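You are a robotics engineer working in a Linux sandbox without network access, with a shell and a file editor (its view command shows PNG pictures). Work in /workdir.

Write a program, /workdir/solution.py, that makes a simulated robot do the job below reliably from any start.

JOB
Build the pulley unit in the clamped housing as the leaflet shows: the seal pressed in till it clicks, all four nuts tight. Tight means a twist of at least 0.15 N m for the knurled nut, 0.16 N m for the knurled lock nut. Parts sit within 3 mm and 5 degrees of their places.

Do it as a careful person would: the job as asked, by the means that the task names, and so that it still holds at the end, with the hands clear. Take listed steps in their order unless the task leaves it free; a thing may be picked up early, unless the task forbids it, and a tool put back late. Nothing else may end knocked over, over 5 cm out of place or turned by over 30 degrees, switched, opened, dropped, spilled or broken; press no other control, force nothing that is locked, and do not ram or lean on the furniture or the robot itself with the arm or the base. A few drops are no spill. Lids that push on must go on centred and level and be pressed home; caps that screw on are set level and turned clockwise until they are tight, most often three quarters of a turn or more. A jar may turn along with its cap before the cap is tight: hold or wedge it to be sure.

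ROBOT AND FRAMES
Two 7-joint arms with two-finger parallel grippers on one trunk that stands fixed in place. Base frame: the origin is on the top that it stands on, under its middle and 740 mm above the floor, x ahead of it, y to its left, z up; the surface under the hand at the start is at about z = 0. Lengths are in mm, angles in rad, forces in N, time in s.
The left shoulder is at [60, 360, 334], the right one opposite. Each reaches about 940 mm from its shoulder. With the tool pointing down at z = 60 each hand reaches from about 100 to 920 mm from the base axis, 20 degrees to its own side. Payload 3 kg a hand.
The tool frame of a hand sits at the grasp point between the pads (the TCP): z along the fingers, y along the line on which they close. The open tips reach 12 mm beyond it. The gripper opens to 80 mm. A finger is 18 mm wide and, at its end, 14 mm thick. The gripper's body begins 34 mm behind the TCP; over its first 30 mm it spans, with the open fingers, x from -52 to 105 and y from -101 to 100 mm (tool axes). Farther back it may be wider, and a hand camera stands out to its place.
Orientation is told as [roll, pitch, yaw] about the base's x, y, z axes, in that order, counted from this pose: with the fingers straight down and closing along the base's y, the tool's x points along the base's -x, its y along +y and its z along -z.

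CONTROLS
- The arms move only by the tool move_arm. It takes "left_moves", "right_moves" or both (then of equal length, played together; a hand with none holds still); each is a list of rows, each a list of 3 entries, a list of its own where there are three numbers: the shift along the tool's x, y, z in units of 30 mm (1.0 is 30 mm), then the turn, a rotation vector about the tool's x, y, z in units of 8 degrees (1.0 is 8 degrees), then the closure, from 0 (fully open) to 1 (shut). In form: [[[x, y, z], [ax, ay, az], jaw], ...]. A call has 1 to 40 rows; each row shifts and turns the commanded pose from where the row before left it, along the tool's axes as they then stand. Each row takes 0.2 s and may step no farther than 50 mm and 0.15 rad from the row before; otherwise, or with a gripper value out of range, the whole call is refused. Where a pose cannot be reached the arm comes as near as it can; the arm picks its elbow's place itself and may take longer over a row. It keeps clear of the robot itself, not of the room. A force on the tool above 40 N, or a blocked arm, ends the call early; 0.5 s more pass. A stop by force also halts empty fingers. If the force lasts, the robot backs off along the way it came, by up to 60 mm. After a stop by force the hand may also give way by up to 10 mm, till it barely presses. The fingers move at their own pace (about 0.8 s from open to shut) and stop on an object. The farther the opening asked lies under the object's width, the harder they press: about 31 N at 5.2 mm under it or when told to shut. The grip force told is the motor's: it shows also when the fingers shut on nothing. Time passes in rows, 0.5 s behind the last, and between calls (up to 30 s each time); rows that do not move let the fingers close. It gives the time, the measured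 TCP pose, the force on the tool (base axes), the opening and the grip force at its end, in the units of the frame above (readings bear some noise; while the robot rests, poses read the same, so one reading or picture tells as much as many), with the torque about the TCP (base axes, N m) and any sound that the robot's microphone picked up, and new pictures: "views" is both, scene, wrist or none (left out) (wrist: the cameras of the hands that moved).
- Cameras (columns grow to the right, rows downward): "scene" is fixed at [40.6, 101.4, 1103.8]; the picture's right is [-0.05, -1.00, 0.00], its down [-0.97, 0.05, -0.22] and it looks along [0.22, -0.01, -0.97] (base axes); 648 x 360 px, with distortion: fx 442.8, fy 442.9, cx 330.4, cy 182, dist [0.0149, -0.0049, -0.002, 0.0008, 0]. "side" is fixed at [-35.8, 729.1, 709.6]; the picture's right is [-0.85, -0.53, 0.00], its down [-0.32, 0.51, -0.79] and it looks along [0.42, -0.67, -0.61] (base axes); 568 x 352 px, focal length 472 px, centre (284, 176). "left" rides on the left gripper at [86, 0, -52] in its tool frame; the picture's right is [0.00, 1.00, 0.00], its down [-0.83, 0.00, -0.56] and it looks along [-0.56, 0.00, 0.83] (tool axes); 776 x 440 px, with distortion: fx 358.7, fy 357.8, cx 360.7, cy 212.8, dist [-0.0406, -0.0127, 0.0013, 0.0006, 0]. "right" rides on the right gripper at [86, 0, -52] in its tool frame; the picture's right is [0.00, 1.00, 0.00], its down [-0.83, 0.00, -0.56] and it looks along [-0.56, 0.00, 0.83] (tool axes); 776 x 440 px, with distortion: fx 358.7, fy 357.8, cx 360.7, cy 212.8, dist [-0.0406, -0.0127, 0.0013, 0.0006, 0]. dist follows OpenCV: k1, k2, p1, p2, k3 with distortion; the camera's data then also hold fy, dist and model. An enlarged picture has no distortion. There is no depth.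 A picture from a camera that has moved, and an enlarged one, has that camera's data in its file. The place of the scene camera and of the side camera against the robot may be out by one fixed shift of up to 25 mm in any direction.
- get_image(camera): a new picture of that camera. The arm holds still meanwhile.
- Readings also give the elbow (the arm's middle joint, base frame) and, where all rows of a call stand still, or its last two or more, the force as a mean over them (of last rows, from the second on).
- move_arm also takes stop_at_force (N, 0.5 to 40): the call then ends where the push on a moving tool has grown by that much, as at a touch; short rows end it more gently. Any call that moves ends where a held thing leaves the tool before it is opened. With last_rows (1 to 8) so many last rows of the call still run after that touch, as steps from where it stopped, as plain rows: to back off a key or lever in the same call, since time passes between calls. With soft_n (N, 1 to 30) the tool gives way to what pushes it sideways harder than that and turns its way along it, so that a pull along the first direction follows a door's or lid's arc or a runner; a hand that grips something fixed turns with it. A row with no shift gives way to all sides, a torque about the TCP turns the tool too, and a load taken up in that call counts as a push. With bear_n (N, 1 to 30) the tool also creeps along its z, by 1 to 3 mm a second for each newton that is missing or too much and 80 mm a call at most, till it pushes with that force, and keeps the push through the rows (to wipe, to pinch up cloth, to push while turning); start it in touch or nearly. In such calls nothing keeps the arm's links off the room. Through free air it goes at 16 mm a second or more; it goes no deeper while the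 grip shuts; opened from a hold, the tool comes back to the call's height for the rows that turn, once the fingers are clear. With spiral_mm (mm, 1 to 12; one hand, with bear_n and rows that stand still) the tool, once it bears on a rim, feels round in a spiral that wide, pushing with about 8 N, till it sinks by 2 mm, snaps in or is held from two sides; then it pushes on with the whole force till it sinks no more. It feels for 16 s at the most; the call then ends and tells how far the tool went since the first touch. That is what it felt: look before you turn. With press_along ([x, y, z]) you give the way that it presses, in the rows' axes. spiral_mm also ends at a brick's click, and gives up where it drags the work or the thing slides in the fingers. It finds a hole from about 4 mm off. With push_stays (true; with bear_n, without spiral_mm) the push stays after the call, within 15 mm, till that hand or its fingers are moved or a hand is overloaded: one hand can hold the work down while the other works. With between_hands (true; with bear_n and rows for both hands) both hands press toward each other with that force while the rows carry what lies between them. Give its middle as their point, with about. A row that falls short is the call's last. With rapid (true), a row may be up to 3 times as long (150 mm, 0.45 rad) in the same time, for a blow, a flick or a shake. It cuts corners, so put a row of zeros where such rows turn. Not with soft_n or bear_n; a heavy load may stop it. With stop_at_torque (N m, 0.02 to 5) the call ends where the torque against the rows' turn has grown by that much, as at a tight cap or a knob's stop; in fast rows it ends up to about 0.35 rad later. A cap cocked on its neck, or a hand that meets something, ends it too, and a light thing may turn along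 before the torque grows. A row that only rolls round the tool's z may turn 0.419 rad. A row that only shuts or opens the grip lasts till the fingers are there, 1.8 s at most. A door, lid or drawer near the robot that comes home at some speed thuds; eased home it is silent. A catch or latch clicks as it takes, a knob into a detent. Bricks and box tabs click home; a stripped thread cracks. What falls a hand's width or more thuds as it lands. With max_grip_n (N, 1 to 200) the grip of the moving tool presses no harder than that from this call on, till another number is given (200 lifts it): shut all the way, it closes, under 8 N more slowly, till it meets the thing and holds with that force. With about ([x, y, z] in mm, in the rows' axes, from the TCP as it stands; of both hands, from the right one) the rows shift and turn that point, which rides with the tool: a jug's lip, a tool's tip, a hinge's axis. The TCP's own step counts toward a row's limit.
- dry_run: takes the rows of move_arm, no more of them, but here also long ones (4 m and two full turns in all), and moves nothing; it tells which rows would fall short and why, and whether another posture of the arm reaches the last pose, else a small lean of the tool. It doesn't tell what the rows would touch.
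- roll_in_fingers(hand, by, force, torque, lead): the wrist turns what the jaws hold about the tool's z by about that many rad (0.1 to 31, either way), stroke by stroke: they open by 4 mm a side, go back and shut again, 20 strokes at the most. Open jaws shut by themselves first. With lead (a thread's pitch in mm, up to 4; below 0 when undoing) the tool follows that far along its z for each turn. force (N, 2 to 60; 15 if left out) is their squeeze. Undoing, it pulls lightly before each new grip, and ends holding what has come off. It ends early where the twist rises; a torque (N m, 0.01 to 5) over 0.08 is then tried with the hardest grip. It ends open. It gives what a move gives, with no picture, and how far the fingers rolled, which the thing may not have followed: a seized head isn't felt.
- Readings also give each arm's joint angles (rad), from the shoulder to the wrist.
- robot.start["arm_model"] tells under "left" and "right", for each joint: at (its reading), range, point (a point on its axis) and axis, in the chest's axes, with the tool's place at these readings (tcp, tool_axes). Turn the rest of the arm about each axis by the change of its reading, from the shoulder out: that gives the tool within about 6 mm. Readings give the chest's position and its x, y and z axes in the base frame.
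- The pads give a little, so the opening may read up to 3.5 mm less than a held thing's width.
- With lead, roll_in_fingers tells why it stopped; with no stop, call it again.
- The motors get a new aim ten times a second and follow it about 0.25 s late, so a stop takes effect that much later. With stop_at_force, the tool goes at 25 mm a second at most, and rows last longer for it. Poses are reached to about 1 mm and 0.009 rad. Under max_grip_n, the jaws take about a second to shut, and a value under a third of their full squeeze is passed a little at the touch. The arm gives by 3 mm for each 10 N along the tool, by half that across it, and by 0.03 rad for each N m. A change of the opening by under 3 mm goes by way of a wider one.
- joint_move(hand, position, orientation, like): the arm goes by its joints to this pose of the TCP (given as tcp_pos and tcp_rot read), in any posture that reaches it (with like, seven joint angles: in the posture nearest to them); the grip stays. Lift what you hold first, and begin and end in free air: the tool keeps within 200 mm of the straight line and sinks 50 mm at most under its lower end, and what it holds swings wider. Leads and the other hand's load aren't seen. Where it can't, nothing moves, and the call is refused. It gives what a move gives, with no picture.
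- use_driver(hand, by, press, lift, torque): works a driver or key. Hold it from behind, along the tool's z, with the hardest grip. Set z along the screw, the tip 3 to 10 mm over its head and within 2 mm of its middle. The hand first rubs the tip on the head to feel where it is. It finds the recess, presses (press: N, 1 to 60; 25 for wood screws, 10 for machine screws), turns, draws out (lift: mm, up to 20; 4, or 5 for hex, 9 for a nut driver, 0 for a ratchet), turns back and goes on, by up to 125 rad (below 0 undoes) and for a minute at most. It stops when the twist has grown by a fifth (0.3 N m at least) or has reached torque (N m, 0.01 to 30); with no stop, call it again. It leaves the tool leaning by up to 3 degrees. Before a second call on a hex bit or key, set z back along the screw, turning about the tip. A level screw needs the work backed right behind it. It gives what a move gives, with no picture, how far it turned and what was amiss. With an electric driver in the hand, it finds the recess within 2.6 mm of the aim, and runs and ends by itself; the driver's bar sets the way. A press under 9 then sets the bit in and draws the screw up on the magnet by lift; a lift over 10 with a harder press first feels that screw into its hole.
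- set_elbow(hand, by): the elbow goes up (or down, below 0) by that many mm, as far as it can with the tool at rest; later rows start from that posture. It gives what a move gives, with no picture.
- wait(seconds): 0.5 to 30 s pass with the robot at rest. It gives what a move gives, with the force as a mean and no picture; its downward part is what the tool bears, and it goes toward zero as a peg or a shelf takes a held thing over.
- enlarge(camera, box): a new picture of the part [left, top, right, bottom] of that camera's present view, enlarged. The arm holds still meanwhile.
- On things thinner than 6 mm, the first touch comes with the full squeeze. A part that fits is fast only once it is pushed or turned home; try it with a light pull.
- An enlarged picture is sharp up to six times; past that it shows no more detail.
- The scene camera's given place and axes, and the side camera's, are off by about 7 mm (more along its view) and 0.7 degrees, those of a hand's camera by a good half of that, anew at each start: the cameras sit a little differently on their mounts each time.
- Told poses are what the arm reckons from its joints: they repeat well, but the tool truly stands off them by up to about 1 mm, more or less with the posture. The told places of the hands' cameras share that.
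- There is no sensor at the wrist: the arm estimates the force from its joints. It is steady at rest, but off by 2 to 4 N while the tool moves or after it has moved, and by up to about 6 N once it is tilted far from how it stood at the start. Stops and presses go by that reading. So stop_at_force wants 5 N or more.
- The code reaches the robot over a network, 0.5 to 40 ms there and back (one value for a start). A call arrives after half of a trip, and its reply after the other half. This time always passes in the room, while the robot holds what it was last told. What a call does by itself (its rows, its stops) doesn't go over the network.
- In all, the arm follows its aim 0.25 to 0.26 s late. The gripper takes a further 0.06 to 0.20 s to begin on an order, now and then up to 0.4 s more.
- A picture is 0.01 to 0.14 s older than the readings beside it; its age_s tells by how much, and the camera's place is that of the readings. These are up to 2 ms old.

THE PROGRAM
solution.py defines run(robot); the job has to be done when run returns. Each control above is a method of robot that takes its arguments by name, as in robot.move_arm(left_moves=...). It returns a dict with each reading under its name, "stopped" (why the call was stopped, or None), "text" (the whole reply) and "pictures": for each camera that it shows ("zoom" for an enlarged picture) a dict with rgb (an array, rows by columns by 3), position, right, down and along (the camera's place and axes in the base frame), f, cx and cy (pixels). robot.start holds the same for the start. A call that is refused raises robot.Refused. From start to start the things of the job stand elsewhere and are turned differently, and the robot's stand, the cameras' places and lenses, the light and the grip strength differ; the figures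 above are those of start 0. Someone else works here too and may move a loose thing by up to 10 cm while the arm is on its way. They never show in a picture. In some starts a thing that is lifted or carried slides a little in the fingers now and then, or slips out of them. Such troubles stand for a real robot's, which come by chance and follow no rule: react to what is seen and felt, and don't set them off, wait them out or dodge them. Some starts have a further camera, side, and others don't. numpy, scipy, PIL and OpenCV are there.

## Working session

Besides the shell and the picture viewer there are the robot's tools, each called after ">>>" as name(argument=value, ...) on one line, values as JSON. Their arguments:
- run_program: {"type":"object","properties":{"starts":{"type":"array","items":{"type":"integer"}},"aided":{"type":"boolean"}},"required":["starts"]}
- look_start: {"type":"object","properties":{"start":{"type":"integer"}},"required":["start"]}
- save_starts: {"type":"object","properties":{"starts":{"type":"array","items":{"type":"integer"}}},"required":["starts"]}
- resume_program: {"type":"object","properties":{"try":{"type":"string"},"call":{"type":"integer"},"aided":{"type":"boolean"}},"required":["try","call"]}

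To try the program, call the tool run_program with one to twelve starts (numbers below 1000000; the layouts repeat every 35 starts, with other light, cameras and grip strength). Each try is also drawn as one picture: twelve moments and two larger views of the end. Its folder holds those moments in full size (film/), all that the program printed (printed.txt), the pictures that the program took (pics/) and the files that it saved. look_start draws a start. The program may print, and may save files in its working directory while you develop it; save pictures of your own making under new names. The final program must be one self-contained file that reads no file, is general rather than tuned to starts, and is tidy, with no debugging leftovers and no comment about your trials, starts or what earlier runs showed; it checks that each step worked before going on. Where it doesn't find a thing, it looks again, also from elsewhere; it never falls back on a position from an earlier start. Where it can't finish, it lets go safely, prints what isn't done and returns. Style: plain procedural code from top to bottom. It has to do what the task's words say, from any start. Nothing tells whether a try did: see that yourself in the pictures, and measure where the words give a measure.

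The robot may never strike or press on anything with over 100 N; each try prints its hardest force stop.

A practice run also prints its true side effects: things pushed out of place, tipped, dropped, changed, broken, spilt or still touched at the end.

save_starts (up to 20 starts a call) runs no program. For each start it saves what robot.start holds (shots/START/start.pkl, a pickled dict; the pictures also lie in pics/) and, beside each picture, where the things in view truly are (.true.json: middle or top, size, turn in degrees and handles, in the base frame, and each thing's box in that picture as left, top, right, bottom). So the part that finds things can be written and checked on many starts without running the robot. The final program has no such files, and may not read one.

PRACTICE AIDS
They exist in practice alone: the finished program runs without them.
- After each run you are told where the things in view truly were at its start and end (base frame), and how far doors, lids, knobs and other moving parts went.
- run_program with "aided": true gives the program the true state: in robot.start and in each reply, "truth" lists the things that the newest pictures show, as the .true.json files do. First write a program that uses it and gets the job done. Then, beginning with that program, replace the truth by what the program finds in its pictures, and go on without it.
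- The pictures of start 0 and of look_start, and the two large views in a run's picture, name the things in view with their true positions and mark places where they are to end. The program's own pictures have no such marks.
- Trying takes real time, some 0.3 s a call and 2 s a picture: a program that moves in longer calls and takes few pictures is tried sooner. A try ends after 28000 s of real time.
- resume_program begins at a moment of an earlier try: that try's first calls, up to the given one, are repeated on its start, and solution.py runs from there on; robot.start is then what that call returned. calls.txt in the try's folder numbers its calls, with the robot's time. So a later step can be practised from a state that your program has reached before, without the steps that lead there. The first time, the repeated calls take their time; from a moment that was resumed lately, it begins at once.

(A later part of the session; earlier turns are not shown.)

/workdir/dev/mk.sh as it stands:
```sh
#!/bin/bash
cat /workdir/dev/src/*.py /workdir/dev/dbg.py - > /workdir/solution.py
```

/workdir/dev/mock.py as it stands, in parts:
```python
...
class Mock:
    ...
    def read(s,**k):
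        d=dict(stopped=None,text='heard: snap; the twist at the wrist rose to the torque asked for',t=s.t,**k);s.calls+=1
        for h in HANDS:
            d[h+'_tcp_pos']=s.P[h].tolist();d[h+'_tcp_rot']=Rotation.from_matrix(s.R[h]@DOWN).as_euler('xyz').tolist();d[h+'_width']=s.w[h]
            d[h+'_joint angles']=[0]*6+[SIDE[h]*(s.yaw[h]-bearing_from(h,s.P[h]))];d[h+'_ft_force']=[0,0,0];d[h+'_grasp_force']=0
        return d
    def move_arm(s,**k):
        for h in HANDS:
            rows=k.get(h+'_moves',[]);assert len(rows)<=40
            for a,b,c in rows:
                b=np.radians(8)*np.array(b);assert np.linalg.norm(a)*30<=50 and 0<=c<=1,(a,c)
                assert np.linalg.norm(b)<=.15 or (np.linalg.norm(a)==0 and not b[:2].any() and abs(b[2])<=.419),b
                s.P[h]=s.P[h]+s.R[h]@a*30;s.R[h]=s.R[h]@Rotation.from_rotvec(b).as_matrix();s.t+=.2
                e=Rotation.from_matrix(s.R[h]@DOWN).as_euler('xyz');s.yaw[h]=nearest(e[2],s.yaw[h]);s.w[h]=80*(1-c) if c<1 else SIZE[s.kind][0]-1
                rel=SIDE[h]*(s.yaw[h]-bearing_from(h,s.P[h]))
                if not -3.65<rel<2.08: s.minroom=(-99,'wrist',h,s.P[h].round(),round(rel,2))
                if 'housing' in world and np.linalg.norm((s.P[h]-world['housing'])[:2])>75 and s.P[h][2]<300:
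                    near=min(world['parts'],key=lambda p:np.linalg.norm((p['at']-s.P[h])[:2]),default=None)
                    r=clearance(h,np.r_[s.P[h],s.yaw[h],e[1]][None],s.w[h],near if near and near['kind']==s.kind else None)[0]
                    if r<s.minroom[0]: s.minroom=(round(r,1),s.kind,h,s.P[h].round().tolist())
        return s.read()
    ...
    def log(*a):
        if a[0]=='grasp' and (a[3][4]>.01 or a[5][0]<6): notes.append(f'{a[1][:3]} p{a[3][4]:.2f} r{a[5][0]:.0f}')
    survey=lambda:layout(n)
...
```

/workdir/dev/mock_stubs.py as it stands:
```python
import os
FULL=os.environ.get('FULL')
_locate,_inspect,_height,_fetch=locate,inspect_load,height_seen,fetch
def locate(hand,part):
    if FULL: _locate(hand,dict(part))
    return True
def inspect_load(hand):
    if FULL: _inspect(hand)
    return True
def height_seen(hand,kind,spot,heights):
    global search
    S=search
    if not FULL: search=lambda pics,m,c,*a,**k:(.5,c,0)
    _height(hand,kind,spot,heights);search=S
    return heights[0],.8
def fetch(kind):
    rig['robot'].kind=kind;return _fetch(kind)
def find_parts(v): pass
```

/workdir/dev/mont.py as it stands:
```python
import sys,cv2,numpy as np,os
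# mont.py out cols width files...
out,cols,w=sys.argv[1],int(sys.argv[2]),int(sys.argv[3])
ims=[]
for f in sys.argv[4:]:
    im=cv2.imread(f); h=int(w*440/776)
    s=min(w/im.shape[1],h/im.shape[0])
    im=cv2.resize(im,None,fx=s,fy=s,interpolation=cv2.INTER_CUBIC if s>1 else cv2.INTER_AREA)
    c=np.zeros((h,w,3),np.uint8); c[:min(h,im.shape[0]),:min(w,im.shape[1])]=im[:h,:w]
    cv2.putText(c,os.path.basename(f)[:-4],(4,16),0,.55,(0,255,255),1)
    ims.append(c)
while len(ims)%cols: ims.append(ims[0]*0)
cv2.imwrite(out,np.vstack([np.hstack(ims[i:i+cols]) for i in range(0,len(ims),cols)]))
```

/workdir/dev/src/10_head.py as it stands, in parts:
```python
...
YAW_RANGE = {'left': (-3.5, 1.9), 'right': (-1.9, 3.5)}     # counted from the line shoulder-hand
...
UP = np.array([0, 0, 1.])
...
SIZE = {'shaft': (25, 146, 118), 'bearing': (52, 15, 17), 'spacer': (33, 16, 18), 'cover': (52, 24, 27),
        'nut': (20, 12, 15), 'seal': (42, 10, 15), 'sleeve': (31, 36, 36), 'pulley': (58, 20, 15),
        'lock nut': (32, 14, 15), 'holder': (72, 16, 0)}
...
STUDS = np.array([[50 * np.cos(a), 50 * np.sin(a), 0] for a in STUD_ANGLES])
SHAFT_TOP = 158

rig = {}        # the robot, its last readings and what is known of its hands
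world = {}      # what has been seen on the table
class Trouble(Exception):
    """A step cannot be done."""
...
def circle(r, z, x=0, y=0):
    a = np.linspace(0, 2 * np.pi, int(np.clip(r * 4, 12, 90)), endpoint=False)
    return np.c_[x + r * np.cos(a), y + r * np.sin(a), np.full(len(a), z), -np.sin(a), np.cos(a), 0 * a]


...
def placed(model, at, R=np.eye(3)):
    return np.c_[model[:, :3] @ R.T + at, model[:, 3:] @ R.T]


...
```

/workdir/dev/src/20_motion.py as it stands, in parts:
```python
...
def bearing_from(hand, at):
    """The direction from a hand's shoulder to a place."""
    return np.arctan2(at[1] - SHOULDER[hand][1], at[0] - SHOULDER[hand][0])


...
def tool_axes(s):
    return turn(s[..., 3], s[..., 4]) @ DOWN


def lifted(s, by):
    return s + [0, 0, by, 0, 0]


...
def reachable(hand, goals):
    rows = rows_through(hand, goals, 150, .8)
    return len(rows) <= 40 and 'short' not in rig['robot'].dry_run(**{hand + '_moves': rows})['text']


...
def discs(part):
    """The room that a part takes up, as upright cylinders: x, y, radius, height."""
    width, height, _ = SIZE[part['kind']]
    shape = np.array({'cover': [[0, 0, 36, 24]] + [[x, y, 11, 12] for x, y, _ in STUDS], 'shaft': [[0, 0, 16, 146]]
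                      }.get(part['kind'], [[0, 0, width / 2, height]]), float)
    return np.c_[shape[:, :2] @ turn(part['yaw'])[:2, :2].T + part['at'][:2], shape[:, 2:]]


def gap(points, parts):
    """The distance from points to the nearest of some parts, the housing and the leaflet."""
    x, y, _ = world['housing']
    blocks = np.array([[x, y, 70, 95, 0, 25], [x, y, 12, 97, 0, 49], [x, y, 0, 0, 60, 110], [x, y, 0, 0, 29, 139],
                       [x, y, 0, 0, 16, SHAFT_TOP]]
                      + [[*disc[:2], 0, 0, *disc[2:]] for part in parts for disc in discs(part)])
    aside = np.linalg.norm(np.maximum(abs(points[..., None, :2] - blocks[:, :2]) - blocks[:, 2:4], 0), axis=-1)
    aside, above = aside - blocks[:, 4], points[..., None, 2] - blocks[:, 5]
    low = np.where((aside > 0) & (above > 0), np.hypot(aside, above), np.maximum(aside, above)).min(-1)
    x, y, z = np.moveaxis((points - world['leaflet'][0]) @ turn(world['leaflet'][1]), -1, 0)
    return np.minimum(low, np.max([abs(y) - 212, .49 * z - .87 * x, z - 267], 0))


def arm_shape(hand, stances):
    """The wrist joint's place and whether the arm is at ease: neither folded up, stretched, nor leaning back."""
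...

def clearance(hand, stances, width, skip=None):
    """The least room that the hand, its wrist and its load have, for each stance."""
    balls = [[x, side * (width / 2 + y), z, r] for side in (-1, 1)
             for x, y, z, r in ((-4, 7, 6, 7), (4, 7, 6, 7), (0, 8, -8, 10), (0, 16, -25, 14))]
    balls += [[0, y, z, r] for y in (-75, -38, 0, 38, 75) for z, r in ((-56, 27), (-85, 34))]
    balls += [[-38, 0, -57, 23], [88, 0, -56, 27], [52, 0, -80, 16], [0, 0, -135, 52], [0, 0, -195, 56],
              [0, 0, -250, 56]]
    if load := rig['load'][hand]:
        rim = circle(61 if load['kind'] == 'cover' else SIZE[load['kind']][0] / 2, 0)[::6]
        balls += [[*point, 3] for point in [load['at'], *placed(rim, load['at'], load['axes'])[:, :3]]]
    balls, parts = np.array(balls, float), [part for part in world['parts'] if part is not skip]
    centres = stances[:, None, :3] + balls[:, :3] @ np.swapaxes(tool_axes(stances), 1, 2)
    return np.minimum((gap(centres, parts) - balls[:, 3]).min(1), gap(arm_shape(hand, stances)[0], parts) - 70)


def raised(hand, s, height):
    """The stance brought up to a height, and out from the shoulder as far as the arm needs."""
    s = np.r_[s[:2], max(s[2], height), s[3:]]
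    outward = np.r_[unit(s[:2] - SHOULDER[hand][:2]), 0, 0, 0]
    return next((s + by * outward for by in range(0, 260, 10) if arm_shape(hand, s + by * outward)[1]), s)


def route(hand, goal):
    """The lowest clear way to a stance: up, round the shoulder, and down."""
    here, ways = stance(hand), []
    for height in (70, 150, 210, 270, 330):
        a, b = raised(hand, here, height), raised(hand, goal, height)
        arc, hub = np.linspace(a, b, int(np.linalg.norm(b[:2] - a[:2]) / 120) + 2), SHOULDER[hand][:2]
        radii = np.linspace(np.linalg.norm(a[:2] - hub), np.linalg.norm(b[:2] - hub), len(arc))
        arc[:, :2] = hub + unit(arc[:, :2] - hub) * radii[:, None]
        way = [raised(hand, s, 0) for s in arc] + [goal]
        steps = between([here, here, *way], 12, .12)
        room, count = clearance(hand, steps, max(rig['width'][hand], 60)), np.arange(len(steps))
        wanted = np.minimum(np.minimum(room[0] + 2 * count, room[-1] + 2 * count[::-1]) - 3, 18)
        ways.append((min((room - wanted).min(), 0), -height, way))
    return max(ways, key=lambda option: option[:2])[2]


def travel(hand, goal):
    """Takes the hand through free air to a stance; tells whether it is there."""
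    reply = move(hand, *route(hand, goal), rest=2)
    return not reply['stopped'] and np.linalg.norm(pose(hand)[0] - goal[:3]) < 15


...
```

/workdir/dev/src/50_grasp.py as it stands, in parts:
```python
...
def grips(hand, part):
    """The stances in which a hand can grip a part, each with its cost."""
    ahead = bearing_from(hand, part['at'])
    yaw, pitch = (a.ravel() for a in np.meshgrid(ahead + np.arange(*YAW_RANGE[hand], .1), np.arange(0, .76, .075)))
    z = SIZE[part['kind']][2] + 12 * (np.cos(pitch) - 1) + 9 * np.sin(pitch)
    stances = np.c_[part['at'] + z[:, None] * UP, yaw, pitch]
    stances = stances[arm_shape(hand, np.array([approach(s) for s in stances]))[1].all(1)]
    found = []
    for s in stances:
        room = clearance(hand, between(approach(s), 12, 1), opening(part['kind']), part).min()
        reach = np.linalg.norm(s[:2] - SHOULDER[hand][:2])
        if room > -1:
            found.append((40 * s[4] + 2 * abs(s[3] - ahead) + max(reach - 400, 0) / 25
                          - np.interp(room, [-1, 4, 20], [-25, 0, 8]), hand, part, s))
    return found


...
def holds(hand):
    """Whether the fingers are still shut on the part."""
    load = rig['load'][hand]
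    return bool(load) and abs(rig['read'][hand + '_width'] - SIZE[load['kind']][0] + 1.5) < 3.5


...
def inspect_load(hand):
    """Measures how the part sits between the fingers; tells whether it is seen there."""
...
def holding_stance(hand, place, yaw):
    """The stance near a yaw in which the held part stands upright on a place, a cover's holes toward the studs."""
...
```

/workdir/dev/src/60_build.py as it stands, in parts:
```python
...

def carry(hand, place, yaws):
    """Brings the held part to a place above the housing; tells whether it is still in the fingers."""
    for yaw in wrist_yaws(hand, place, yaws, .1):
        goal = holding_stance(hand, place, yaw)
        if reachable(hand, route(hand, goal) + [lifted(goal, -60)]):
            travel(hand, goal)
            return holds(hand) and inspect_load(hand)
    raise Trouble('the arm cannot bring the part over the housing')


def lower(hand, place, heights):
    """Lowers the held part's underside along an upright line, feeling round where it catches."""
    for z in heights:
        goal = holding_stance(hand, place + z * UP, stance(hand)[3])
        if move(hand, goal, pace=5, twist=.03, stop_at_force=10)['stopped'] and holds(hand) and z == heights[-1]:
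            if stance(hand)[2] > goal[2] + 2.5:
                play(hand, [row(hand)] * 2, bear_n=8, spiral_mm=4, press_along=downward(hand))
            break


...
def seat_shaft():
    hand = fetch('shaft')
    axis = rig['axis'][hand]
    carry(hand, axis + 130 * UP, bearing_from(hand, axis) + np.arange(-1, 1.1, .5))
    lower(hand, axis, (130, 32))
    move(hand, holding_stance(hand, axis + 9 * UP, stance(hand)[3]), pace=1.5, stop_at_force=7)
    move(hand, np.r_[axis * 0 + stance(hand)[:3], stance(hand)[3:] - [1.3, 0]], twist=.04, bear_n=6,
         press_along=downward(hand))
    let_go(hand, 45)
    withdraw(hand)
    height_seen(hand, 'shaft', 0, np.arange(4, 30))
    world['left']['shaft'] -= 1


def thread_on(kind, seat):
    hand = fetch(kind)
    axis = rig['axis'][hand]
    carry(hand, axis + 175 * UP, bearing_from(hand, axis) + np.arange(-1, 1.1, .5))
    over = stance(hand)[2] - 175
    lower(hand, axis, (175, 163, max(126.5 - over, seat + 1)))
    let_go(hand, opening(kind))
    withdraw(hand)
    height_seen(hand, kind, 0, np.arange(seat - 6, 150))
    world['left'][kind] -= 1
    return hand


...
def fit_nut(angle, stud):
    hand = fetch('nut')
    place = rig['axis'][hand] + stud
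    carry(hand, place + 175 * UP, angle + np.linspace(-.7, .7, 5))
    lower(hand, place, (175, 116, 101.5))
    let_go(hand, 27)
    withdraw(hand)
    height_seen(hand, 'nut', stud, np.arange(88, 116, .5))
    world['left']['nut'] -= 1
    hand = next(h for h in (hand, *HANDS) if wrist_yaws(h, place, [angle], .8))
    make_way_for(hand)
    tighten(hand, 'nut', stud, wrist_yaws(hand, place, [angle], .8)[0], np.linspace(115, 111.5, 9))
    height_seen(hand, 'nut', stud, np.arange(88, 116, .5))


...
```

View /workdir/tmp/s.png

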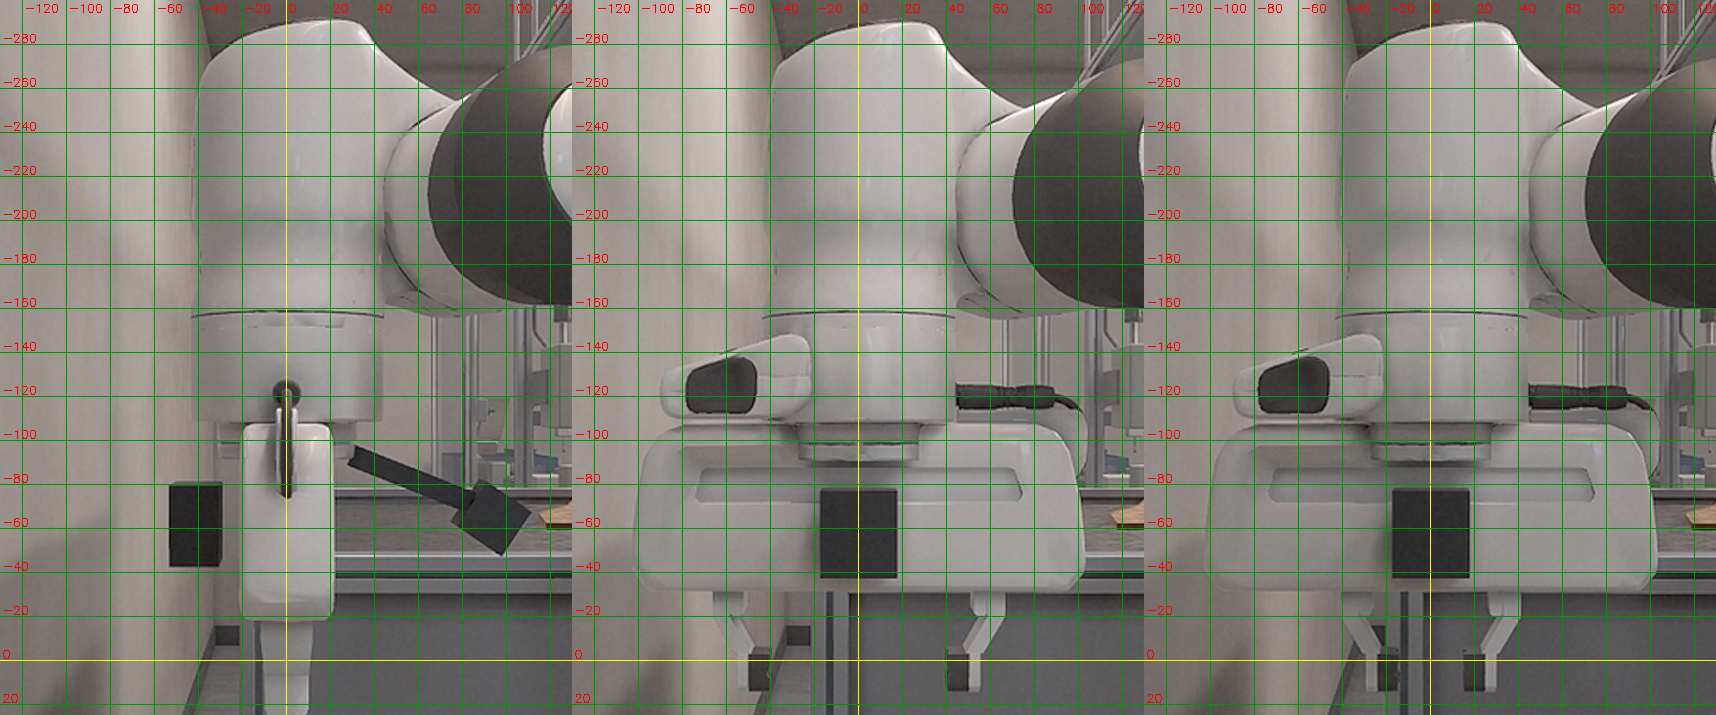

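```bash
cd /workdir; python3 - <<'E'
p='/workdir/dev/src/10_head.py';s=open(p).read()
s=s.replace("""SHAFT_TOP = 158
""","""
# The hand as balls in the tool's frame (x, y, z, radius): a finger from its pad outward, and the rest.
FINGER = np.array([[-4, 7, 7, 7], [4, 7, 7, 7], [0, 7, -5, 9], [0, 17, -24, 11]])
BODY = np.array([[0, y, z, 20] for y in range(-84, 85, 24) for z in (-53, -72, -90)]
                + [[-40, y, z, 15] for y in (-6, 6) for z in (-54, -70)] + [[0, 0, z, 46] for z in range(-260, -130, 30)]
                + [[93, 0, -65, 21], [45, 0, -87, 9], [65, 0, -79, 9], [0, -68, -127, 23], [0, 88, -115, 14]], float)
# The housing with all on it but the pulley, as upright rounded blocks: x, y, half sides, radius, height.
BLOCKS = np.array([[0, 0, 70, 95, 0, 25], [0, 0, 12, 97, 0, 49], [0, 0, 0, 0, 58, 35], [0, 0, 0, 0, 36, 95],
                   [0, 0, 0, 0, 27, 110], [0, 0, 0, 0, 16, 135], [0, 0, 0, 0, 8, 158]]
                  + [[x, y, 0, 0, 11, 110] for x, y, _ in STUDS])
""")
open(p,'w').write(s)
p='/workdir/dev/src/20_motion.py';s=open(p).read()
a=s.index("    x, y, _ = world['housing']\n");b=s.index("    aside = np.linalg.norm(np.maximum")
s=s[:a]+"""    pulley = [] if world['left']['pulley'] else [[0, 0, 0, 0, 29, 139]]
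    blocks = np.array([*np.array([*BLOCKS, *pulley]) + np.r_[world['housing'], 0, 0, 0]]
                      + [[*disc[:2], 0, 0, *disc[2:]] for part in parts for disc in discs(part)])
"""+s[b:]
a=s.index("def clearance(");b=s.index("def raised(")
s=s[:a]+'''def clearance(hand, stances, width=None, skip=None):
    """The least room that the hand and its wrist have in each stance; given a width, also the fingers and their load."""
    balls, load = [*BODY], rig['load'][hand]
    if width:
        balls += [(ball + [0, width / 2, 0, 0]) * [1, side, 1, 1] for ball in FINGER for side in (-1, 1)]
    if width and load:
        rim = circle(61 if load['kind'] == 'cover' else SIZE[load['kind']][0] / 2, 0)[::6]
        balls += [[*point, 1] for point in [load['at'], *placed(rim, load['at'], load['axes'])[:, :3]]]
    balls, parts = np.array(balls), [part for part in world['parts'] if part is not skip]
    centres = stances[:, None, :3] + balls[:, :3] @ np.swapaxes(tool_axes(stances), 1, 2)
    return np.minimum((gap(centres, parts) - balls[:, 3]).min(1), gap(arm_shape(hand, stances)[0], parts) - 60)


'''+s[b:]
s=s.replace("room, count = clearance(hand, steps, max(rig['width'][hand], 60)), np.arange(len(steps))","room, count = clearance(hand, steps, rig['read'][hand + '_width'] + 1), np.arange(len(steps))")
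open(p,'w').write(s)
p='/workdir/dev/src/50_grasp.py';s=open(p).read()
s=s.replace("np.arange(0, .76, .075)))","np.arange(-4, 11) * .075))").replace("9 * np.sin(pitch)","9 * np.sin(abs(pitch))").replace("40 * s[4] +","40 * abs(s[4]) +")
open(p,'w').write(s)
p='/workdir/dev/src/60_build.py';s=open(p).read()
a=s.index("def carry(");b=s.index("def lower(")
s=s[:a]+'''def carry(hand, place, height, depth):
    """Brings the held part to a height over a place, turned so that it can go down; tells whether it is still held."""
    ahead = bearing_from(hand, place)
    ends = np.array([holding_stance(hand, place + depth * UP, ahead + yaw) for yaw in np.arange(*YAW_RANGE[hand], .2)])
    costs = abs(ends[:, 3] - ahead) - np.minimum(clearance(hand, ends), 10).round()
    for end in ends[costs.argsort()[:10]]:
        if reachable(hand, route(hand, lifted(end, height - depth)) + [end]):
            travel(hand, lifted(end, height - depth))
            log('carry', end, clearance(hand, end[None]))
            return holds(hand) and inspect_load(hand)
    raise Trouble('the arm cannot bring the part over the housing')


'''+s[b:]
s=s.replace("carry(hand, axis + 130 * UP, bearing_from(hand, axis) + np.arange(-1, 1.1, .5))","carry(hand, axis, 130, 60)")
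s=s.replace("carry(hand, axis + 175 * UP, bearing_from(hand, axis) + np.arange(-1, 1.1, .5))","carry(hand, axis, 175, 140)")
s=s.replace("carry(hand, place + 175 * UP, angle + np.linspace(-.7, .7, 5))","carry(hand, place, 175, 101.5)")
open(p,'w').write(s)
E
sed -i "s/(a\[3\]\[4\]>.01/(abs(a[3][4])>.01/; s/s.minroom=(round(r,1),/s.minroom=(round(float(r),1),/" dev/mock.py
(python3 dev/mock.py $(seq 0 2 34) >tmp/m0 2>&1 & python3 dev/mock.py $(seq 1 2 34) > tmp/m1 2>&1; wait); sort -n tmp/m0 tmp/m1 | cut -d' ' -f1,4- 
```

```text
0 (1.2, 'bearing', 'left', [328.0, 198.0, 39.0]) bea p0.15 r37 cpu20
Not nut cannot be found or picked up
1 (0.6, 'cover', 'right', [328.0, -284.0, 35.0]) bea p0.07 r50 cov p0.07 r19 sea p0.38 r184 pul p0.22 r178 cpu16
2 (3.0, 'cover', 'left', [132.0, -85.0, 34.0]) nut p0.00 r4 nut p0.30 r24 loc p0.15 r152 cpu19
3 (4.3, 'seal', 'right', [411.0, -165.0, 22.0]) nut p0.38 r111 cpu18
4 (0.1, 'bearing', 'right', [412.0, -69.0, 24.0]) bea p0.15 r92 spa p0.22 r48 cov p0.22 r51 nut p0.22 r53 loc p0.07 r17 cpu19
5 (-1.0, 'cover', 'right', [266.0, -171.0, 35.0]) spa p0.22 r35 bea p0.07 r34 cov p0.07 r20 nut p0.07 r33 cpu21
6 (6.0, 'bearing', 'left', [418.0, 66.0, 24.0]) bea p0.38 r114 nut p0.07 r24 nut p0.45 r107 cpu14
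7 (-1.0, 'cover', 'right', [330.0, -132.0, 34.0]) nut p0.22 r40 pul p0.15 r173 cpu20
8 (3.8, 'cover', 'left', [213.0, -225.0, 49.0]) nut p0.07 r22 sle p0.15 r76 cpu18
9 (9.0, 'spacer', 'left', [331.0, 50.0, 18.0]) bea p0.07 r86 cov p0.15 r73 pul p0.30 r177 cpu19
10 (19.8, 'lock nut', 'right', [180.0, -84.0, 15.0]) cpu18
11 (4.1, 'pulley', 'left', [165.0, 32.0, 37.0]) spa p0.22 r52 sle p-0.07 r53 loc p0.22 r98 cpu17
12 (8.5, 'spacer', 'left', [411.0, 82.0, 25.0]) sea p0.07 r21 pul p0.07 r55 cpu18
13 (-1.0, 'bearing', 'left', [291.0, -5.0, 24.0]) nut p-0.22 r95 loc p0.00 r3 cpu17
14 (8.5, 'cover', 'right', [333.0, -191.0, 49.0]) spa p0.30 r48 nut p0.15 r43 cpu18
15 (7.9, 'sleeve', 'right', [335.0, -46.0, 58.0]) spa p0.07 r25 nut p0.07 r56 cpu19
16 (11.6, 'bearing', 'right', [432.0, -74.0, 17.0]) nut p0.22 r69 cpu19
17 (12.4, 'cover', 'right', [458.0, -57.0, 49.0]) nut p-0.07 r82 sea p0.07 r16 cpu16
18 (8.6, 'seal', 'right', [417.0, -161.0, 28.0]) sle p0.30 r138 cpu18
19 (1.8, 'bearing', 'right', [416.0, -14.0, 54.0]) bea p0.07 r73 spa p0.07 r21 bea p0.00 r2 cpu19
20 (-1.0, 'cover', 'right', [188.0, -37.0, 34.0]) bea p0.07 r25 sle p0.07 r32 pul p0.22 r90 cpu18
21 (5.0, 'nut', 'right', [304.0, -152.0, 15.0]) bea p0.07 r32 nut p0.00 r5 nut p0.30 r55 pul p0.30 r145 cpu17
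22 (-0.8, 'pulley', 'left', [285.0, 148.0, 22.0]) bea p0.22 r46 cov p0.15 r43 nut p0.22 r70 cpu16
23 (4.0, 'nut', 'right', [579.0, -255.0, 76.0]) nut p-0.07 r4 cpu18
24 (4.6, 'bearing', 'right', [417.0, -100.0, 30.0]) bea p0.00 r5 nut p0.22 r55 sle p0.15 r21 cpu16
25 (3.1, 'seal', 'left', [410.0, 133.0, 37.0]) bea p0.07 r76 cpu19
26 (18.6, 'nut', 'right', [442.0, -184.0, 15.0]) nut p0.15 r54 cpu17
27 (-0.7, 'bearing', 'right', [219.0, 121.0, 24.0]) bea p0.00 r5 sle p0.07 r68 cpu19
28 (14.0, 'cover', 'right', [324.0, -197.0, 34.0]) sha p0.07 r90 nut p0.15 r50 nut p0.30 r150 cpu14
29 (4.8, 'cover', 'right', [253.0, -187.0, 36.0]) bea p0.07 r43 cov p0.15 r28 nut p0.15 r76 cpu18
30 (11.0, 'sleeve', 'left', [232.0, 93.0, 58.0]) bea p0.07 r92 loc p0.07 r161 cpu19
31 (-0.1, 'nut', 'right', [401.0, -101.0, 57.0]) cov p0.22 r63 nut p0.00 r-0 cpu18
32 (11.2, 'seal', 'left', [341.0, 104.0, 15.0]) bea p0.15 r71 loc p0.15 r152 cpu17
33 (15.6, 'bearing', 'right', [413.0, -153.0, 24.0]) nut p0.07 r25 cpu22
34 (3.8, 'shaft', 'right', [378.0, -238.0, 140.0]) bea p0.07 r21 sle p0.15 r15 cpu19
```

```bash
cd /workdir; grep -A1 -h "Not done" tmp/m0 tmp/m1 | cut -c1-60; dev/mk.sh </dev/null
```

```text
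Not done: the nut cannot be found or picked up
33 387s 347 (15.6, 'bearing', 'right', [413.0, -153.0, 24.0]
```

>>> run_program(starts=[43,36,46])

```text
start 43: the program ran to its end; ended at 964 s after 409 calls; force stops 0; side effects: none; picture: runs/023_start43/film.png
truly, at the start (base frame, mm): shaft middle [280.0, 221.0, 73.0], turned -74.0 degrees; ball bearing middle [536.0, 224.0, 8.0], turned 85.0 degrees; ball bearing middle [325.0, 94.0, 8.0], turned 14.0 degrees; brass spacer middle [444.0, 246.0, 8.0], turned 104.0 degrees; blue cover middle [218.0, -214.0, 12.0], turned -27.0 degrees; black sleeve middle [321.0, -357.0, 18.0], turned -118.0 degrees; belt pulley middle [143.0, 90.0, 10.0], turned 113.0 degrees; knurled nut middle [496.0, -468.0, 6.0], turned -42.0 degrees; knurled nut middle [429.0, -252.0, 6.0], turned 65.0 degrees; knurled nut middle [322.0, -266.0, 6.0], turned -109.0 degrees; shaft seal middle [410.0, -366.0, 5.0], turned 26.0 degrees; knurled lock nut middle [402.0, -460.0, 7.0], turned -3.0 degrees; leaflet middle [583.0, -91.0, 133.0], turned -87.0 degrees
truly, at the end (base frame, mm): shaft middle [315.0, -76.0, 85.0], turned -93.0 degrees; ball bearing middle [315.0, -76.0, 75.0], turned 35.0 degrees; ball bearing middle [315.0, -76.0, 44.0], turned -33.0 degrees; brass spacer middle [315.0, -76.0, 59.0], turned 35.0 degrees; blue cover middle [309.0, -65.0, 95.0], turned 30.0 degrees; black sleeve middle [315.0, -76.0, 100.0], turned -62.0 degrees; belt pulley middle [315.0, -76.0, 128.0], turned 88.0 degrees; knurled nut middle [290.0, -33.0, 101.0], turned 31.0 degrees; knurled nut middle [365.0, -76.0, 101.0], turned 58.0 degrees; knurled nut middle [290.0, -119.0, 101.0], turned -2.0 degrees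; shaft seal middle [315.0, -76.0, 105.0], turned 78.0 degrees; knurled lock nut middle [315.0, -76.0, 146.0], turned 67.0 degrees; shaft holder middle [420.0, 99.0, 8.0], turned -90.0 degrees

start 36: the program ran to its end; ended at 213 s after 149 calls; force stops 0; side effects: bu lower is still touched; picture: runs/023_start36/film.png
truly, at the start (base frame, mm): shaft middle [171.0, -111.0, 73.0], turned 173.0 degrees; ball bearing middle [139.0, 207.0, 8.0], turned 85.0 degrees; ball bearing middle [294.0, 197.0, 8.0], turned 90.0 degrees; brass spacer middle [308.0, 23.0, 8.0], turned -133.0 degrees; blue cover middle [338.0, -277.0, 12.0], turned -57.0 degrees; black sleeve middle [465.0, -262.0, 18.0], turned 17.0 degrees; belt pulley middle [292.0, 320.0, 10.0], turned -100.0 degrees; knurled nut middle [212.0, -233.0, 6.0], turned -86.0 degrees; knurled nut middle [407.0, -439.0, 6.0], turned 159.0 degrees; knurled nut middle [446.0, -397.0, 6.0], turned -9.0 degrees; shaft seal middle [224.0, -482.0, 5.0], turned -13.0 degrees; knurled lock nut middle [560.0, -417.0, 7.0], turned -175.0 degrees; leaflet middle [644.0, -139.0, 133.0], turned -84.0 degrees; shaft holder middle [420.0, 49.0, 8.0], turned -90.0 degrees
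truly, at the end (base frame, mm): shaft middle [315.0, -126.0, 85.0], turned 178.0 degrees; ball bearing middle [471.0, -520.0, 318.0], turned 75.0 degrees; ball bearing middle [315.0, -126.0, 44.0], turned 56.0 degrees; brass spacer middle [315.0, -126.0, 59.0], turned -159.0 degrees; blue cover middle [338.0, -277.0, 12.0], turned -57.0 degrees; black sleeve middle [465.0, -262.0, 18.0], turned 17.0 degrees; belt pulley middle [292.0, 320.0, 10.0], turned -100.0 degrees; knurled nut middle [212.0, -233.0, 6.0], turned -86.0 degrees; knurled nut middle [407.0, -439.0, 6.0], turned 159.0 degrees; knurled nut middle [446.0, -397.0, 6.0], turned -9.0 degrees; shaft seal middle [224.0, -482.0, 5.0], turned -13.0 degrees; knurled lock nut middle [560.0, -417.0, 7.0], turned -175.0 degrees
Not done: the arm cannot bring the part over the housing

start 46: the program ran to its end; ended at 146 s after 165 calls; force stops 0; side effects: bu shaft is still touched; picture: runs/023_start46/film.png
truly, at the start (base frame, mm): shaft middle [182.0, 292.0, 73.0], turned 30.0 degrees; ball bearing middle [266.0, 128.0, 8.0], turned 152.0 degrees; ball bearing middle [404.0, 234.0, 8.0], turned 110.0 degrees; brass spacer middle [284.0, 262.0, 8.0], turned 31.0 degrees; blue cover middle [203.0, -276.0, 12.0], turned -133.0 degrees; black sleeve middle [192.0, -413.0, 18.0], turned 39.0 degrees; belt pulley middle [165.0, 32.0, 10.0], turned 55.0 degrees; knurled nut middle [120.0, -82.0, 6.0], turned 70.0 degrees; knurled nut middle [366.0, -345.0, 6.0], turned 157.0 degrees; knurled nut middle [425.0, -389.0, 6.0], turned 77.0 degrees; shaft seal middle [381.0, 10.0, 5.0], turned 122.0 degrees; knurled lock nut middle [297.0, -414.0, 7.0], turned 18.0 degrees;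 leaflet middle [581.0, -71.0, 133.0], turned -102.0 degrees; shaft holder middle [370.0, 99.0, 8.0], turned -90.0 degrees
truly, at the end (base frame, mm): shaft middle [181.0, 293.0, 157.0], turned 29.0 degrees; ball bearing middle [266.0, 128.0, 8.0], turned 152.0 degrees; ball bearing middle [404.0, 234.0, 8.0], turned 110.0 degrees; brass spacer middle [284.0, 262.0, 8.0], turned 31.0 degrees; blue cover middle [203.0, -276.0, 12.0], turned -133.0 degrees; black sleeve middle [192.0, -413.0, 18.0], turned 39.0 degrees; belt pulley middle [165.0, 32.0, 10.0], turned 55.0 degrees; knurled nut middle [120.0, -82.0, 6.0], turned 70.0 degrees; knurled nut middle [366.0, -345.0, 6.0], turned 157.0 degrees; knurled nut middle [425.0, -389.0, 6.0], turned 77.0 degrees; shaft seal middle [381.0, 10.0, 5.0], turned 122.0 degrees; knurled lock nut middle [297.0, -414.0, 7.0], turned 18.0 degrees; shaft holder middle [370.0, 99.0, 8.0], turned -90.0 degrees
Not done: the arm cannot bring the part over the housing
```

```bash
cd /workdir; cat > dev/show.sh <<'E'
#!/bin/bash
# show.sh run-dir : log without the routine moves
grep -vE '^    #[0-9]+ pic$|^part |^cal |^fixtures' $1/log.txt | grep -vE '^    #.*/[0-9.]+$' | sed -E 's/, /,/g' | cut -c1-${2:-170}; cat $1/printed.txt
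E
chmod +x dev/show.sh; dev/show.sh runs/023_start43 | sed -E 's/ \[[0-9,-]+\]?$//' | cut -c1-260; for n in 36 46; do echo; tail -8 runs/023_start$n/log.txt | cut -c1-330; done
```

```text
grasp shaft right [281.25,220.75,118.0,1.21,0.0] 0.86 [123.3]
locate shaft 0.65 [279.23,221.29,-0.01,0.0] 0.56 [-2.02,0.54,-0.01]
carry [314.5,-75.5,178.1,0.94,-0.0] [53.2]
in hand shaft 0.38 [5.16,0.64,4.8,-8.31,-0.0] 0.53 y 0.91
height shaft 11 0.52
grasp bearing left [324.75,94.75,17.0,-0.79,0.0] -8.0 [22.47]
locate bearing 0.88 [323.65,94.16,-0.06,0.0] 0.63 [-1.1,-0.59,-0.06]
carry [313.5,-76.48,157.0,-1.14,0.01] [32.11]
in hand bearing 0.84 [-0.43,-0.82,0.93,0.07,-0.0] 0.94 y -0.64
height bearing 33.5 0.46
grasp spacer left [443.25,246.25,18.0,-0.29,0.0] -8.0 [43.62]
locate spacer 0.86 [442.83,245.29,-0.01,0.0] 0.82 [-0.42,-0.96,-0.01]
carry [314.2,-76.58,158.3,-1.14,0.0] [33.45]
in hand spacer 0.81 [-0.78,-0.47,0.52,0.06,0.0] 0.94 y -0.9
height spacer 50.5 0.55
grasp bearing left [534.75,223.75,17.0,-0.58,0.0] -3.64 [20.37]
locate bearing 0.89 [534.34,223.56,-0.07,0.0] 0.65 [-0.41,-0.19,-0.07]
carry [313.81,-76.17,156.7,-1.14,0.0] [31.84]
in hand bearing 0.82 [-1.09,-0.81,0.5,0.03,0.0] 0.93 y -1.04
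height bearing 65.5 0.64
grasp cover left [209.25,-224.75,27.0,-1.32,0.0] 0.14 [25.33]
locate cover 0.7 [209.84,-225.23,-0.08,-99.99] 0.69 [0.59,-0.48,-0.08]
carry [314.08,-75.86,167.5,-0.32,-0.0] [42.62]
in hand cover 0.52 [0.49,0.25,0.19,-0.1,-0.19] 0.59 y -0.35
height cover 82 0.59
grasp nut right [428.25,-250.25,15.0,0.29,0.0] -8.0 [27.57]
locate nut 0.78 [426.43,-252.13,-0.0,0.0] 0.23 [-1.82,-1.88,-0.0]
carry [364.07,-75.15,116.9,0.65,0.0] [14.97]
in hand nut 0.8 [-2.42,0.74,1.42,0.19,-0.0] 0.94 y 0.42
height nut 102.0 0.85
    #176 383 roll r [364.5,-76.1,111.0,0.59,-0.0] F[-0.7,-1.9,1.4] w30.1/0.0 fingers rolled: 0.035 strokes: 2 stopped: the twist at the wrist rose to the torque asked for
height nut 98.5 0.9
grasp nut right [494.25,-467.75,15.0,-0.24,0.0] -6.1 [45.0]
locate nut 0.79 [494.95,-467.67,0.0,-0.0] 0.81 [0.7,0.08,0.0]
carry [289.63,-32.03,115.5,1.46,0.0] [15.33]
in hand nut 0.95 [-1.78,0.54,1.36,0.26,-0.0] 0.96 y 0.94
height nut 99.5 0.98
    #208 528 roll r [289.4,-32.0,111.1,2.47,0.0] F[1.4,-0.9,1.8] w31.0/0.0 fingers rolled: 0.367 strokes: 2 stopped: the twist at the wrist rose to the torque asked for
height nut 97.0 0.91
grasp nut right [320.25,-266.75,15.64,0.64,0.08] -4.4 [22.52]
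locate nut 0.9 [321.15,-267.39,0.0,-0.0] 0.29 [0.9,-0.64,0.0]
carry [289.25,-118.9,117.8,3.31,0.08] [10.47]
in hand nut 0.78 [-0.11,-0.31,-0.07,2.57,-0.0] 0.63 y -0.47
height nut 102.5 0.86
    #241 677 roll l [289.4,-119.7,112.1,-2.34,-0.0] F[-1.1,0.5,-1.4] w30.1/0.1 fingers rolled: 0.995 strokes: 1
height nut 96.0 0.93
grasp seal right [405.75,-365.75,15.0,-0.02,0.0] -8.0 [23.0]
locate seal 0.84 [408.38,-365.55,-0.0,0.0] 0.33 [2.63,0.2,-0.0]
carry [314.75,-75.55,155.2,0.94,0.0] [30.32]
in hand seal 0.77 [-2.18,0.32,1.56,0.18,0.0] 0.81 y 0.82
height seal 102 0.59
    #265 720 move r [315.8,-73.8,125.2,0.84,0.79] F[0.2,-1.5,3.8] w32.6/0.0 heard: snap stopped in row 12 (right hand): the force on the tool changed by as much as was as
height seal 100.5 0.59
grasp sleeve right [317.25,-356.75,37.21,0.01,0.15] -2.0 [76.14]
locate sleeve 0.84 [319.9,-356.77,-0.0,0.0] 0.46 [2.65,-0.02,-0.0]
    #273 731 move r [320.5,-356.5,54.6,0.01,0.15] F[-0.5,-1.8,1.0] w47.0/0.1 right hand out of reach,approached as far as the arm can: row 2 (row 2: the arm would meet th
grasp sleeve right [315.75,-356.75,37.71,0.01,0.22] 1.0 [74.52]
locate sleeve 0.82 [320.08,-356.79,-0.01,0.0] 0.51 [4.33,-0.04,-0.01]
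carry [314.18,-75.64,177.7,0.94,0.23] [51.94]
in hand sleeve 0.72 [-2.35,0.85,1.61,0.42,-0.0] 0.82 y 0.93
height sleeve 84.5 0.56
grasp pulley right [143.25,90.25,15.0,1.39,0.0] -5.68 [52.78]
locate pulley 0.95 [142.35,89.68,-0.02,0.0] 0.55 [-0.9,-0.57,-0.02]
carry [314.59,-75.37,154.9,0.94,-0.0] [30.04]
in hand pulley 0.67 [-0.85,0.34,1.2,0.09,-0.0] 0.66 y 0.6
height pulley 118.5 0.77
grasp lock nut right [399.75,-457.25,15.0,-0.28,0.0] -8.0 [81.42]
locate lock nut 0.82 [400.53,-459.41,-0.01,0.0] 0.56 [0.78,-2.16,-0.01]
carry [314.31,-74.88,155.3,0.94,0.0] [30.44]
in hand lock nut 0.81 [-1.37,1.02,1.47,-0.02,-0.0] 0.9 y 0.76
    #363 838 move r [314.5,-76.3,163.0,0.94,0.0] F[-0.4,-1.5,2.6] w30.4/42.2 stopped in row 5 (right hand): the force on the tool changed by as much as was asked; the com
height lock nut 147 0.79
    #379 944 move r [314.1,-75.2,153.5,1.58,0.0] F[-0.1,-1.7,0.4] w38.7/0.1 heard: pop
    #380 957 roll r [314.6,-75.0,153.5,1.4,0.0] F[0.3,-1.2,-0.5] w48.6/0.1 fingers rolled: 0.192 strokes: 2 stopped: the twist at the wrist rose to the torque asked for
height lock nut 138.5 0.86

    #117 pic
locate bearing 0.99 [139.62, 207.13, -0.05, 0.0] 0.56 [0.87, -0.12, -0.05]
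    #118 199 move r [140.1, 204.8, 64.2, 1.74, -0.08] F[0.2, 2.4, 0.9] w68.0/0.0
    #119 201 move r [139.7, 206.9, 40.0, 1.73, -0.08] F[0.8, 1.8, -0.3] w68.0/0.1
    #120 203 move r [139.8, 207.3, 18.3, 1.74, -0.07] F[-0.2, 1.4, 0.5] w68.0/0.1
    #121 204 move r [139.9, 207.3, 18.2, 1.73, -0.07] F[0.0, 1.3, 0.8] w51.1/30.6
    #122 205 move r [138.9, 207.2, 38.9, 1.74, -0.08] F[0.1, 0.6, -1.8] w51.1/30.6
    #123 213 move r [471.4, -519.6, 329.1, 1.57, 0.0] F[1.1, 1.0, -1.7] w51.1/30.8

    #109 pic
locate shaft 0.54 [181.81, 292.61, -0.0, 0.0] 0.6 [-0.44, -0.14, -0.0]
    #110 138 move r [183.1, 291.4, 165.6, 2.19, -0.07] F[1.1, 1.4, 0.7] w40.8/0.1
    #111 140 move r [180.8, 292.6, 140.2, 2.19, -0.08] F[-1.1, 0.8, -0.2] w40.8/0.2
    #112 142 move r [182.4, 292.5, 119.1, 2.19, -0.07] F[-0.5, 0.8, -0.1] w40.8/0.0
    #113 143 move r [182.5, 292.5, 119.2, 2.19, -0.08] F[-0.6, 0.8, 0.4] w24.8/25.1
    #114 145 move r [181.1, 292.9, 140.1, 2.18, -0.07] F[0.9, 1.4, -5.5] w24.8/25.0
    #115 146 move r [181.8, 292.3, 203.0, 2.18, -0.07] F[-1.2, 1.0, -6.2] w24.8/25.0 right hand out of reach, approached as far as the arm can: row 2 (row 2: the arm would meet the other arm; short by 13.0 mm and 0.0 rad)
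```

```bash
cd /workdir; D=runs/023_start43; grep -E "^    #(273|264|265|266|36[2-9]|37[0-9]|38[0-2]) " $D/log.txt | cut -c1-420; ls $D | head -70 | tr '\n' ' '; python3 dev/mont.py tmp/s.png 3 620 $D/*hand.jpg 2>/dev/null; python3 dev/mont.py tmp/t.png 4 470 $D/*seat.jpg
```

```text
    #264 716 move r [315.3, -74.0, 134.9, 0.84, 0.78] F[0.3, -2.5, 2.3] w32.6/0.0
    #265 720 move r [315.8, -73.8, 125.2, 0.84, 0.79] F[0.2, -1.5, 3.8] w32.6/0.0 heard: snap stopped in row 12 (right hand): the force on the tool changed by as much as was asked; the commanded pose now lies on the row's line, as far along as the tool got
    #266 721 move r [314.8, -74.3, 194.6, 0.84, 0.78] F[-0.1, -1.9, 0.8] w32.6/0.1
    #273 731 move r [320.5, -356.5, 54.6, 0.01, 0.15] F[-0.5, -1.8, 1.0] w47.0/0.1 right hand out of reach, approached as far as the arm can: row 2 (row 2: the arm would meet the robot's body; short by 5.0 mm and 0.0 rad)
    #362 836 move r [314.5, -76.5, 179.6, 0.94, 0.0] F[-0.2, -1.3, 1.4] w30.4/41.6
    #363 838 move r [314.5, -76.3, 163.0, 0.94, 0.0] F[-0.4, -1.5, 2.6] w30.4/42.2 stopped in row 5 (right hand): the force on the tool changed by as much as was asked; the commanded pose now lies on the row's line, as far along as the tool got
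    #364 839 move r [314.5, -76.3, 162.9, 0.94, 0.0] F[0.1, -0.4, 2.0] w48.3/0.0
    #365 840 move r [315.2, -76.2, 195.2, 0.94, 0.0] F[0.4, -0.9, 0.4] w48.3/0.1
    #366 841 move r [331.0, -51.0, 200.0, 0.94, 0.0] F[-0.7, -0.7, 0.3] w80.0/0.0
    #367 pic
    #368 844 move r [314.3, -76.3, 194.9, 1.59, -0.0] F[1.0, 0.8, 1.5] w38.7/0.0
    #369 845 move r [314.5, -75.7, 180.5, 1.6, 0.0] F[0.3, -0.6, 1.5] w38.7/0.2
    #370 846 move r [314.1, -74.4, 159.6, 1.6, 0.0] F[0.4, -0.5, 3.2] w38.7/0.2
    #371 857 move r [314.3, -75.3, 160.0, 1.59, 0.0] F[0.3, -0.8, 0.9] w38.7/0.1
    #372 868 move r [314.1, -75.7, 159.0, 1.6, 0.0] F[0.0, -0.3, 1.1] w39.4/0.0
    #373 879 move r [314.4, -75.1, 158.9, 1.59, -0.0] F[1.0, -1.2, 1.2] w39.4/0.0
    #374 890 move r [314.6, -75.7, 157.3, 1.6, 0.0] F[0.0, -1.2, 1.0] w39.0/0.0
    #375 901 move r [314.4, -75.3, 157.3, 1.59, -0.01] F[0.6, -0.9, 1.0] w39.0/0.0
    #376 912 move r [313.8, -75.9, 156.2, 1.59, 0.0] F[-0.7, -1.0, 0.8] w39.4/0.0
    #377 923 move r [314.0, -75.0, 155.9, 1.6, 0.0] F[1.0, -1.8, 0.0] w39.0/0.1
    #378 934 move r [314.4, -75.6, 155.0, 1.59, 0.0] F[0.7, -0.5, 0.9] w39.4/0.1
    #379 944 move r [314.1, -75.2, 153.5, 1.58, 0.0] F[-0.1, -1.7, 0.4] w38.7/0.1 heard: pop
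    #380 957 roll r [314.6, -75.0, 153.5, 1.4, 0.0] F[0.3, -1.2, -0.5] w48.6/0.1 fingers rolled: 0.192 strokes: 2 stopped: the twist at the wrist rose to the torque asked for
    #381 958 move r [314.4, -75.0, 195.3, 1.4, 0.0] F[0.9, -1.2, 0.4] w38.7/0.1
    #382 959 move r [319.6, -45.5, 199.9, 1.39, 0.0] F[0.0, -2.4, 0.8] w80.0/0.0
0066_loc.jpg 0073_hand.jpg 0081_seat.jpg 0084_loc.jpg 0091_hand.jpg 0098_seat.jpg 0100_loc.jpg 0107_hand.jpg 0114_seat.jpg 0116_loc.jpg 0123_hand.jpg 0130_seat.jpg 0132_loc.jpg 0139_hand.jpg 0146_seat.jpg 0149_loc.jpg 0156_hand.jpg 0163_seat.jpg 0179_seat.jpg 0181_loc.jpg 0188_hand.jpg 0195_seat.jpg 0211_seat.jpg 0213_loc.jpg 0220_hand.jpg 0227_seat.jpg 0244_seat.jpg 0247_loc.jpg 0254_hand.jpg 0261_seat.jpg 0268_seat.jpg 0270_loc.jpg 0321_loc.jpg 0328_hand.jpg 0335_seat.jpg 0337_loc.jpg 0344_hand.jpg 0351_seat.jpg 0353_loc.jpg 0360_hand.jpg 0367_seat.jpg 0383_seat.jpg calls.txt film film.png log.txt pics printed.txt solution.py survey.pkl 
```

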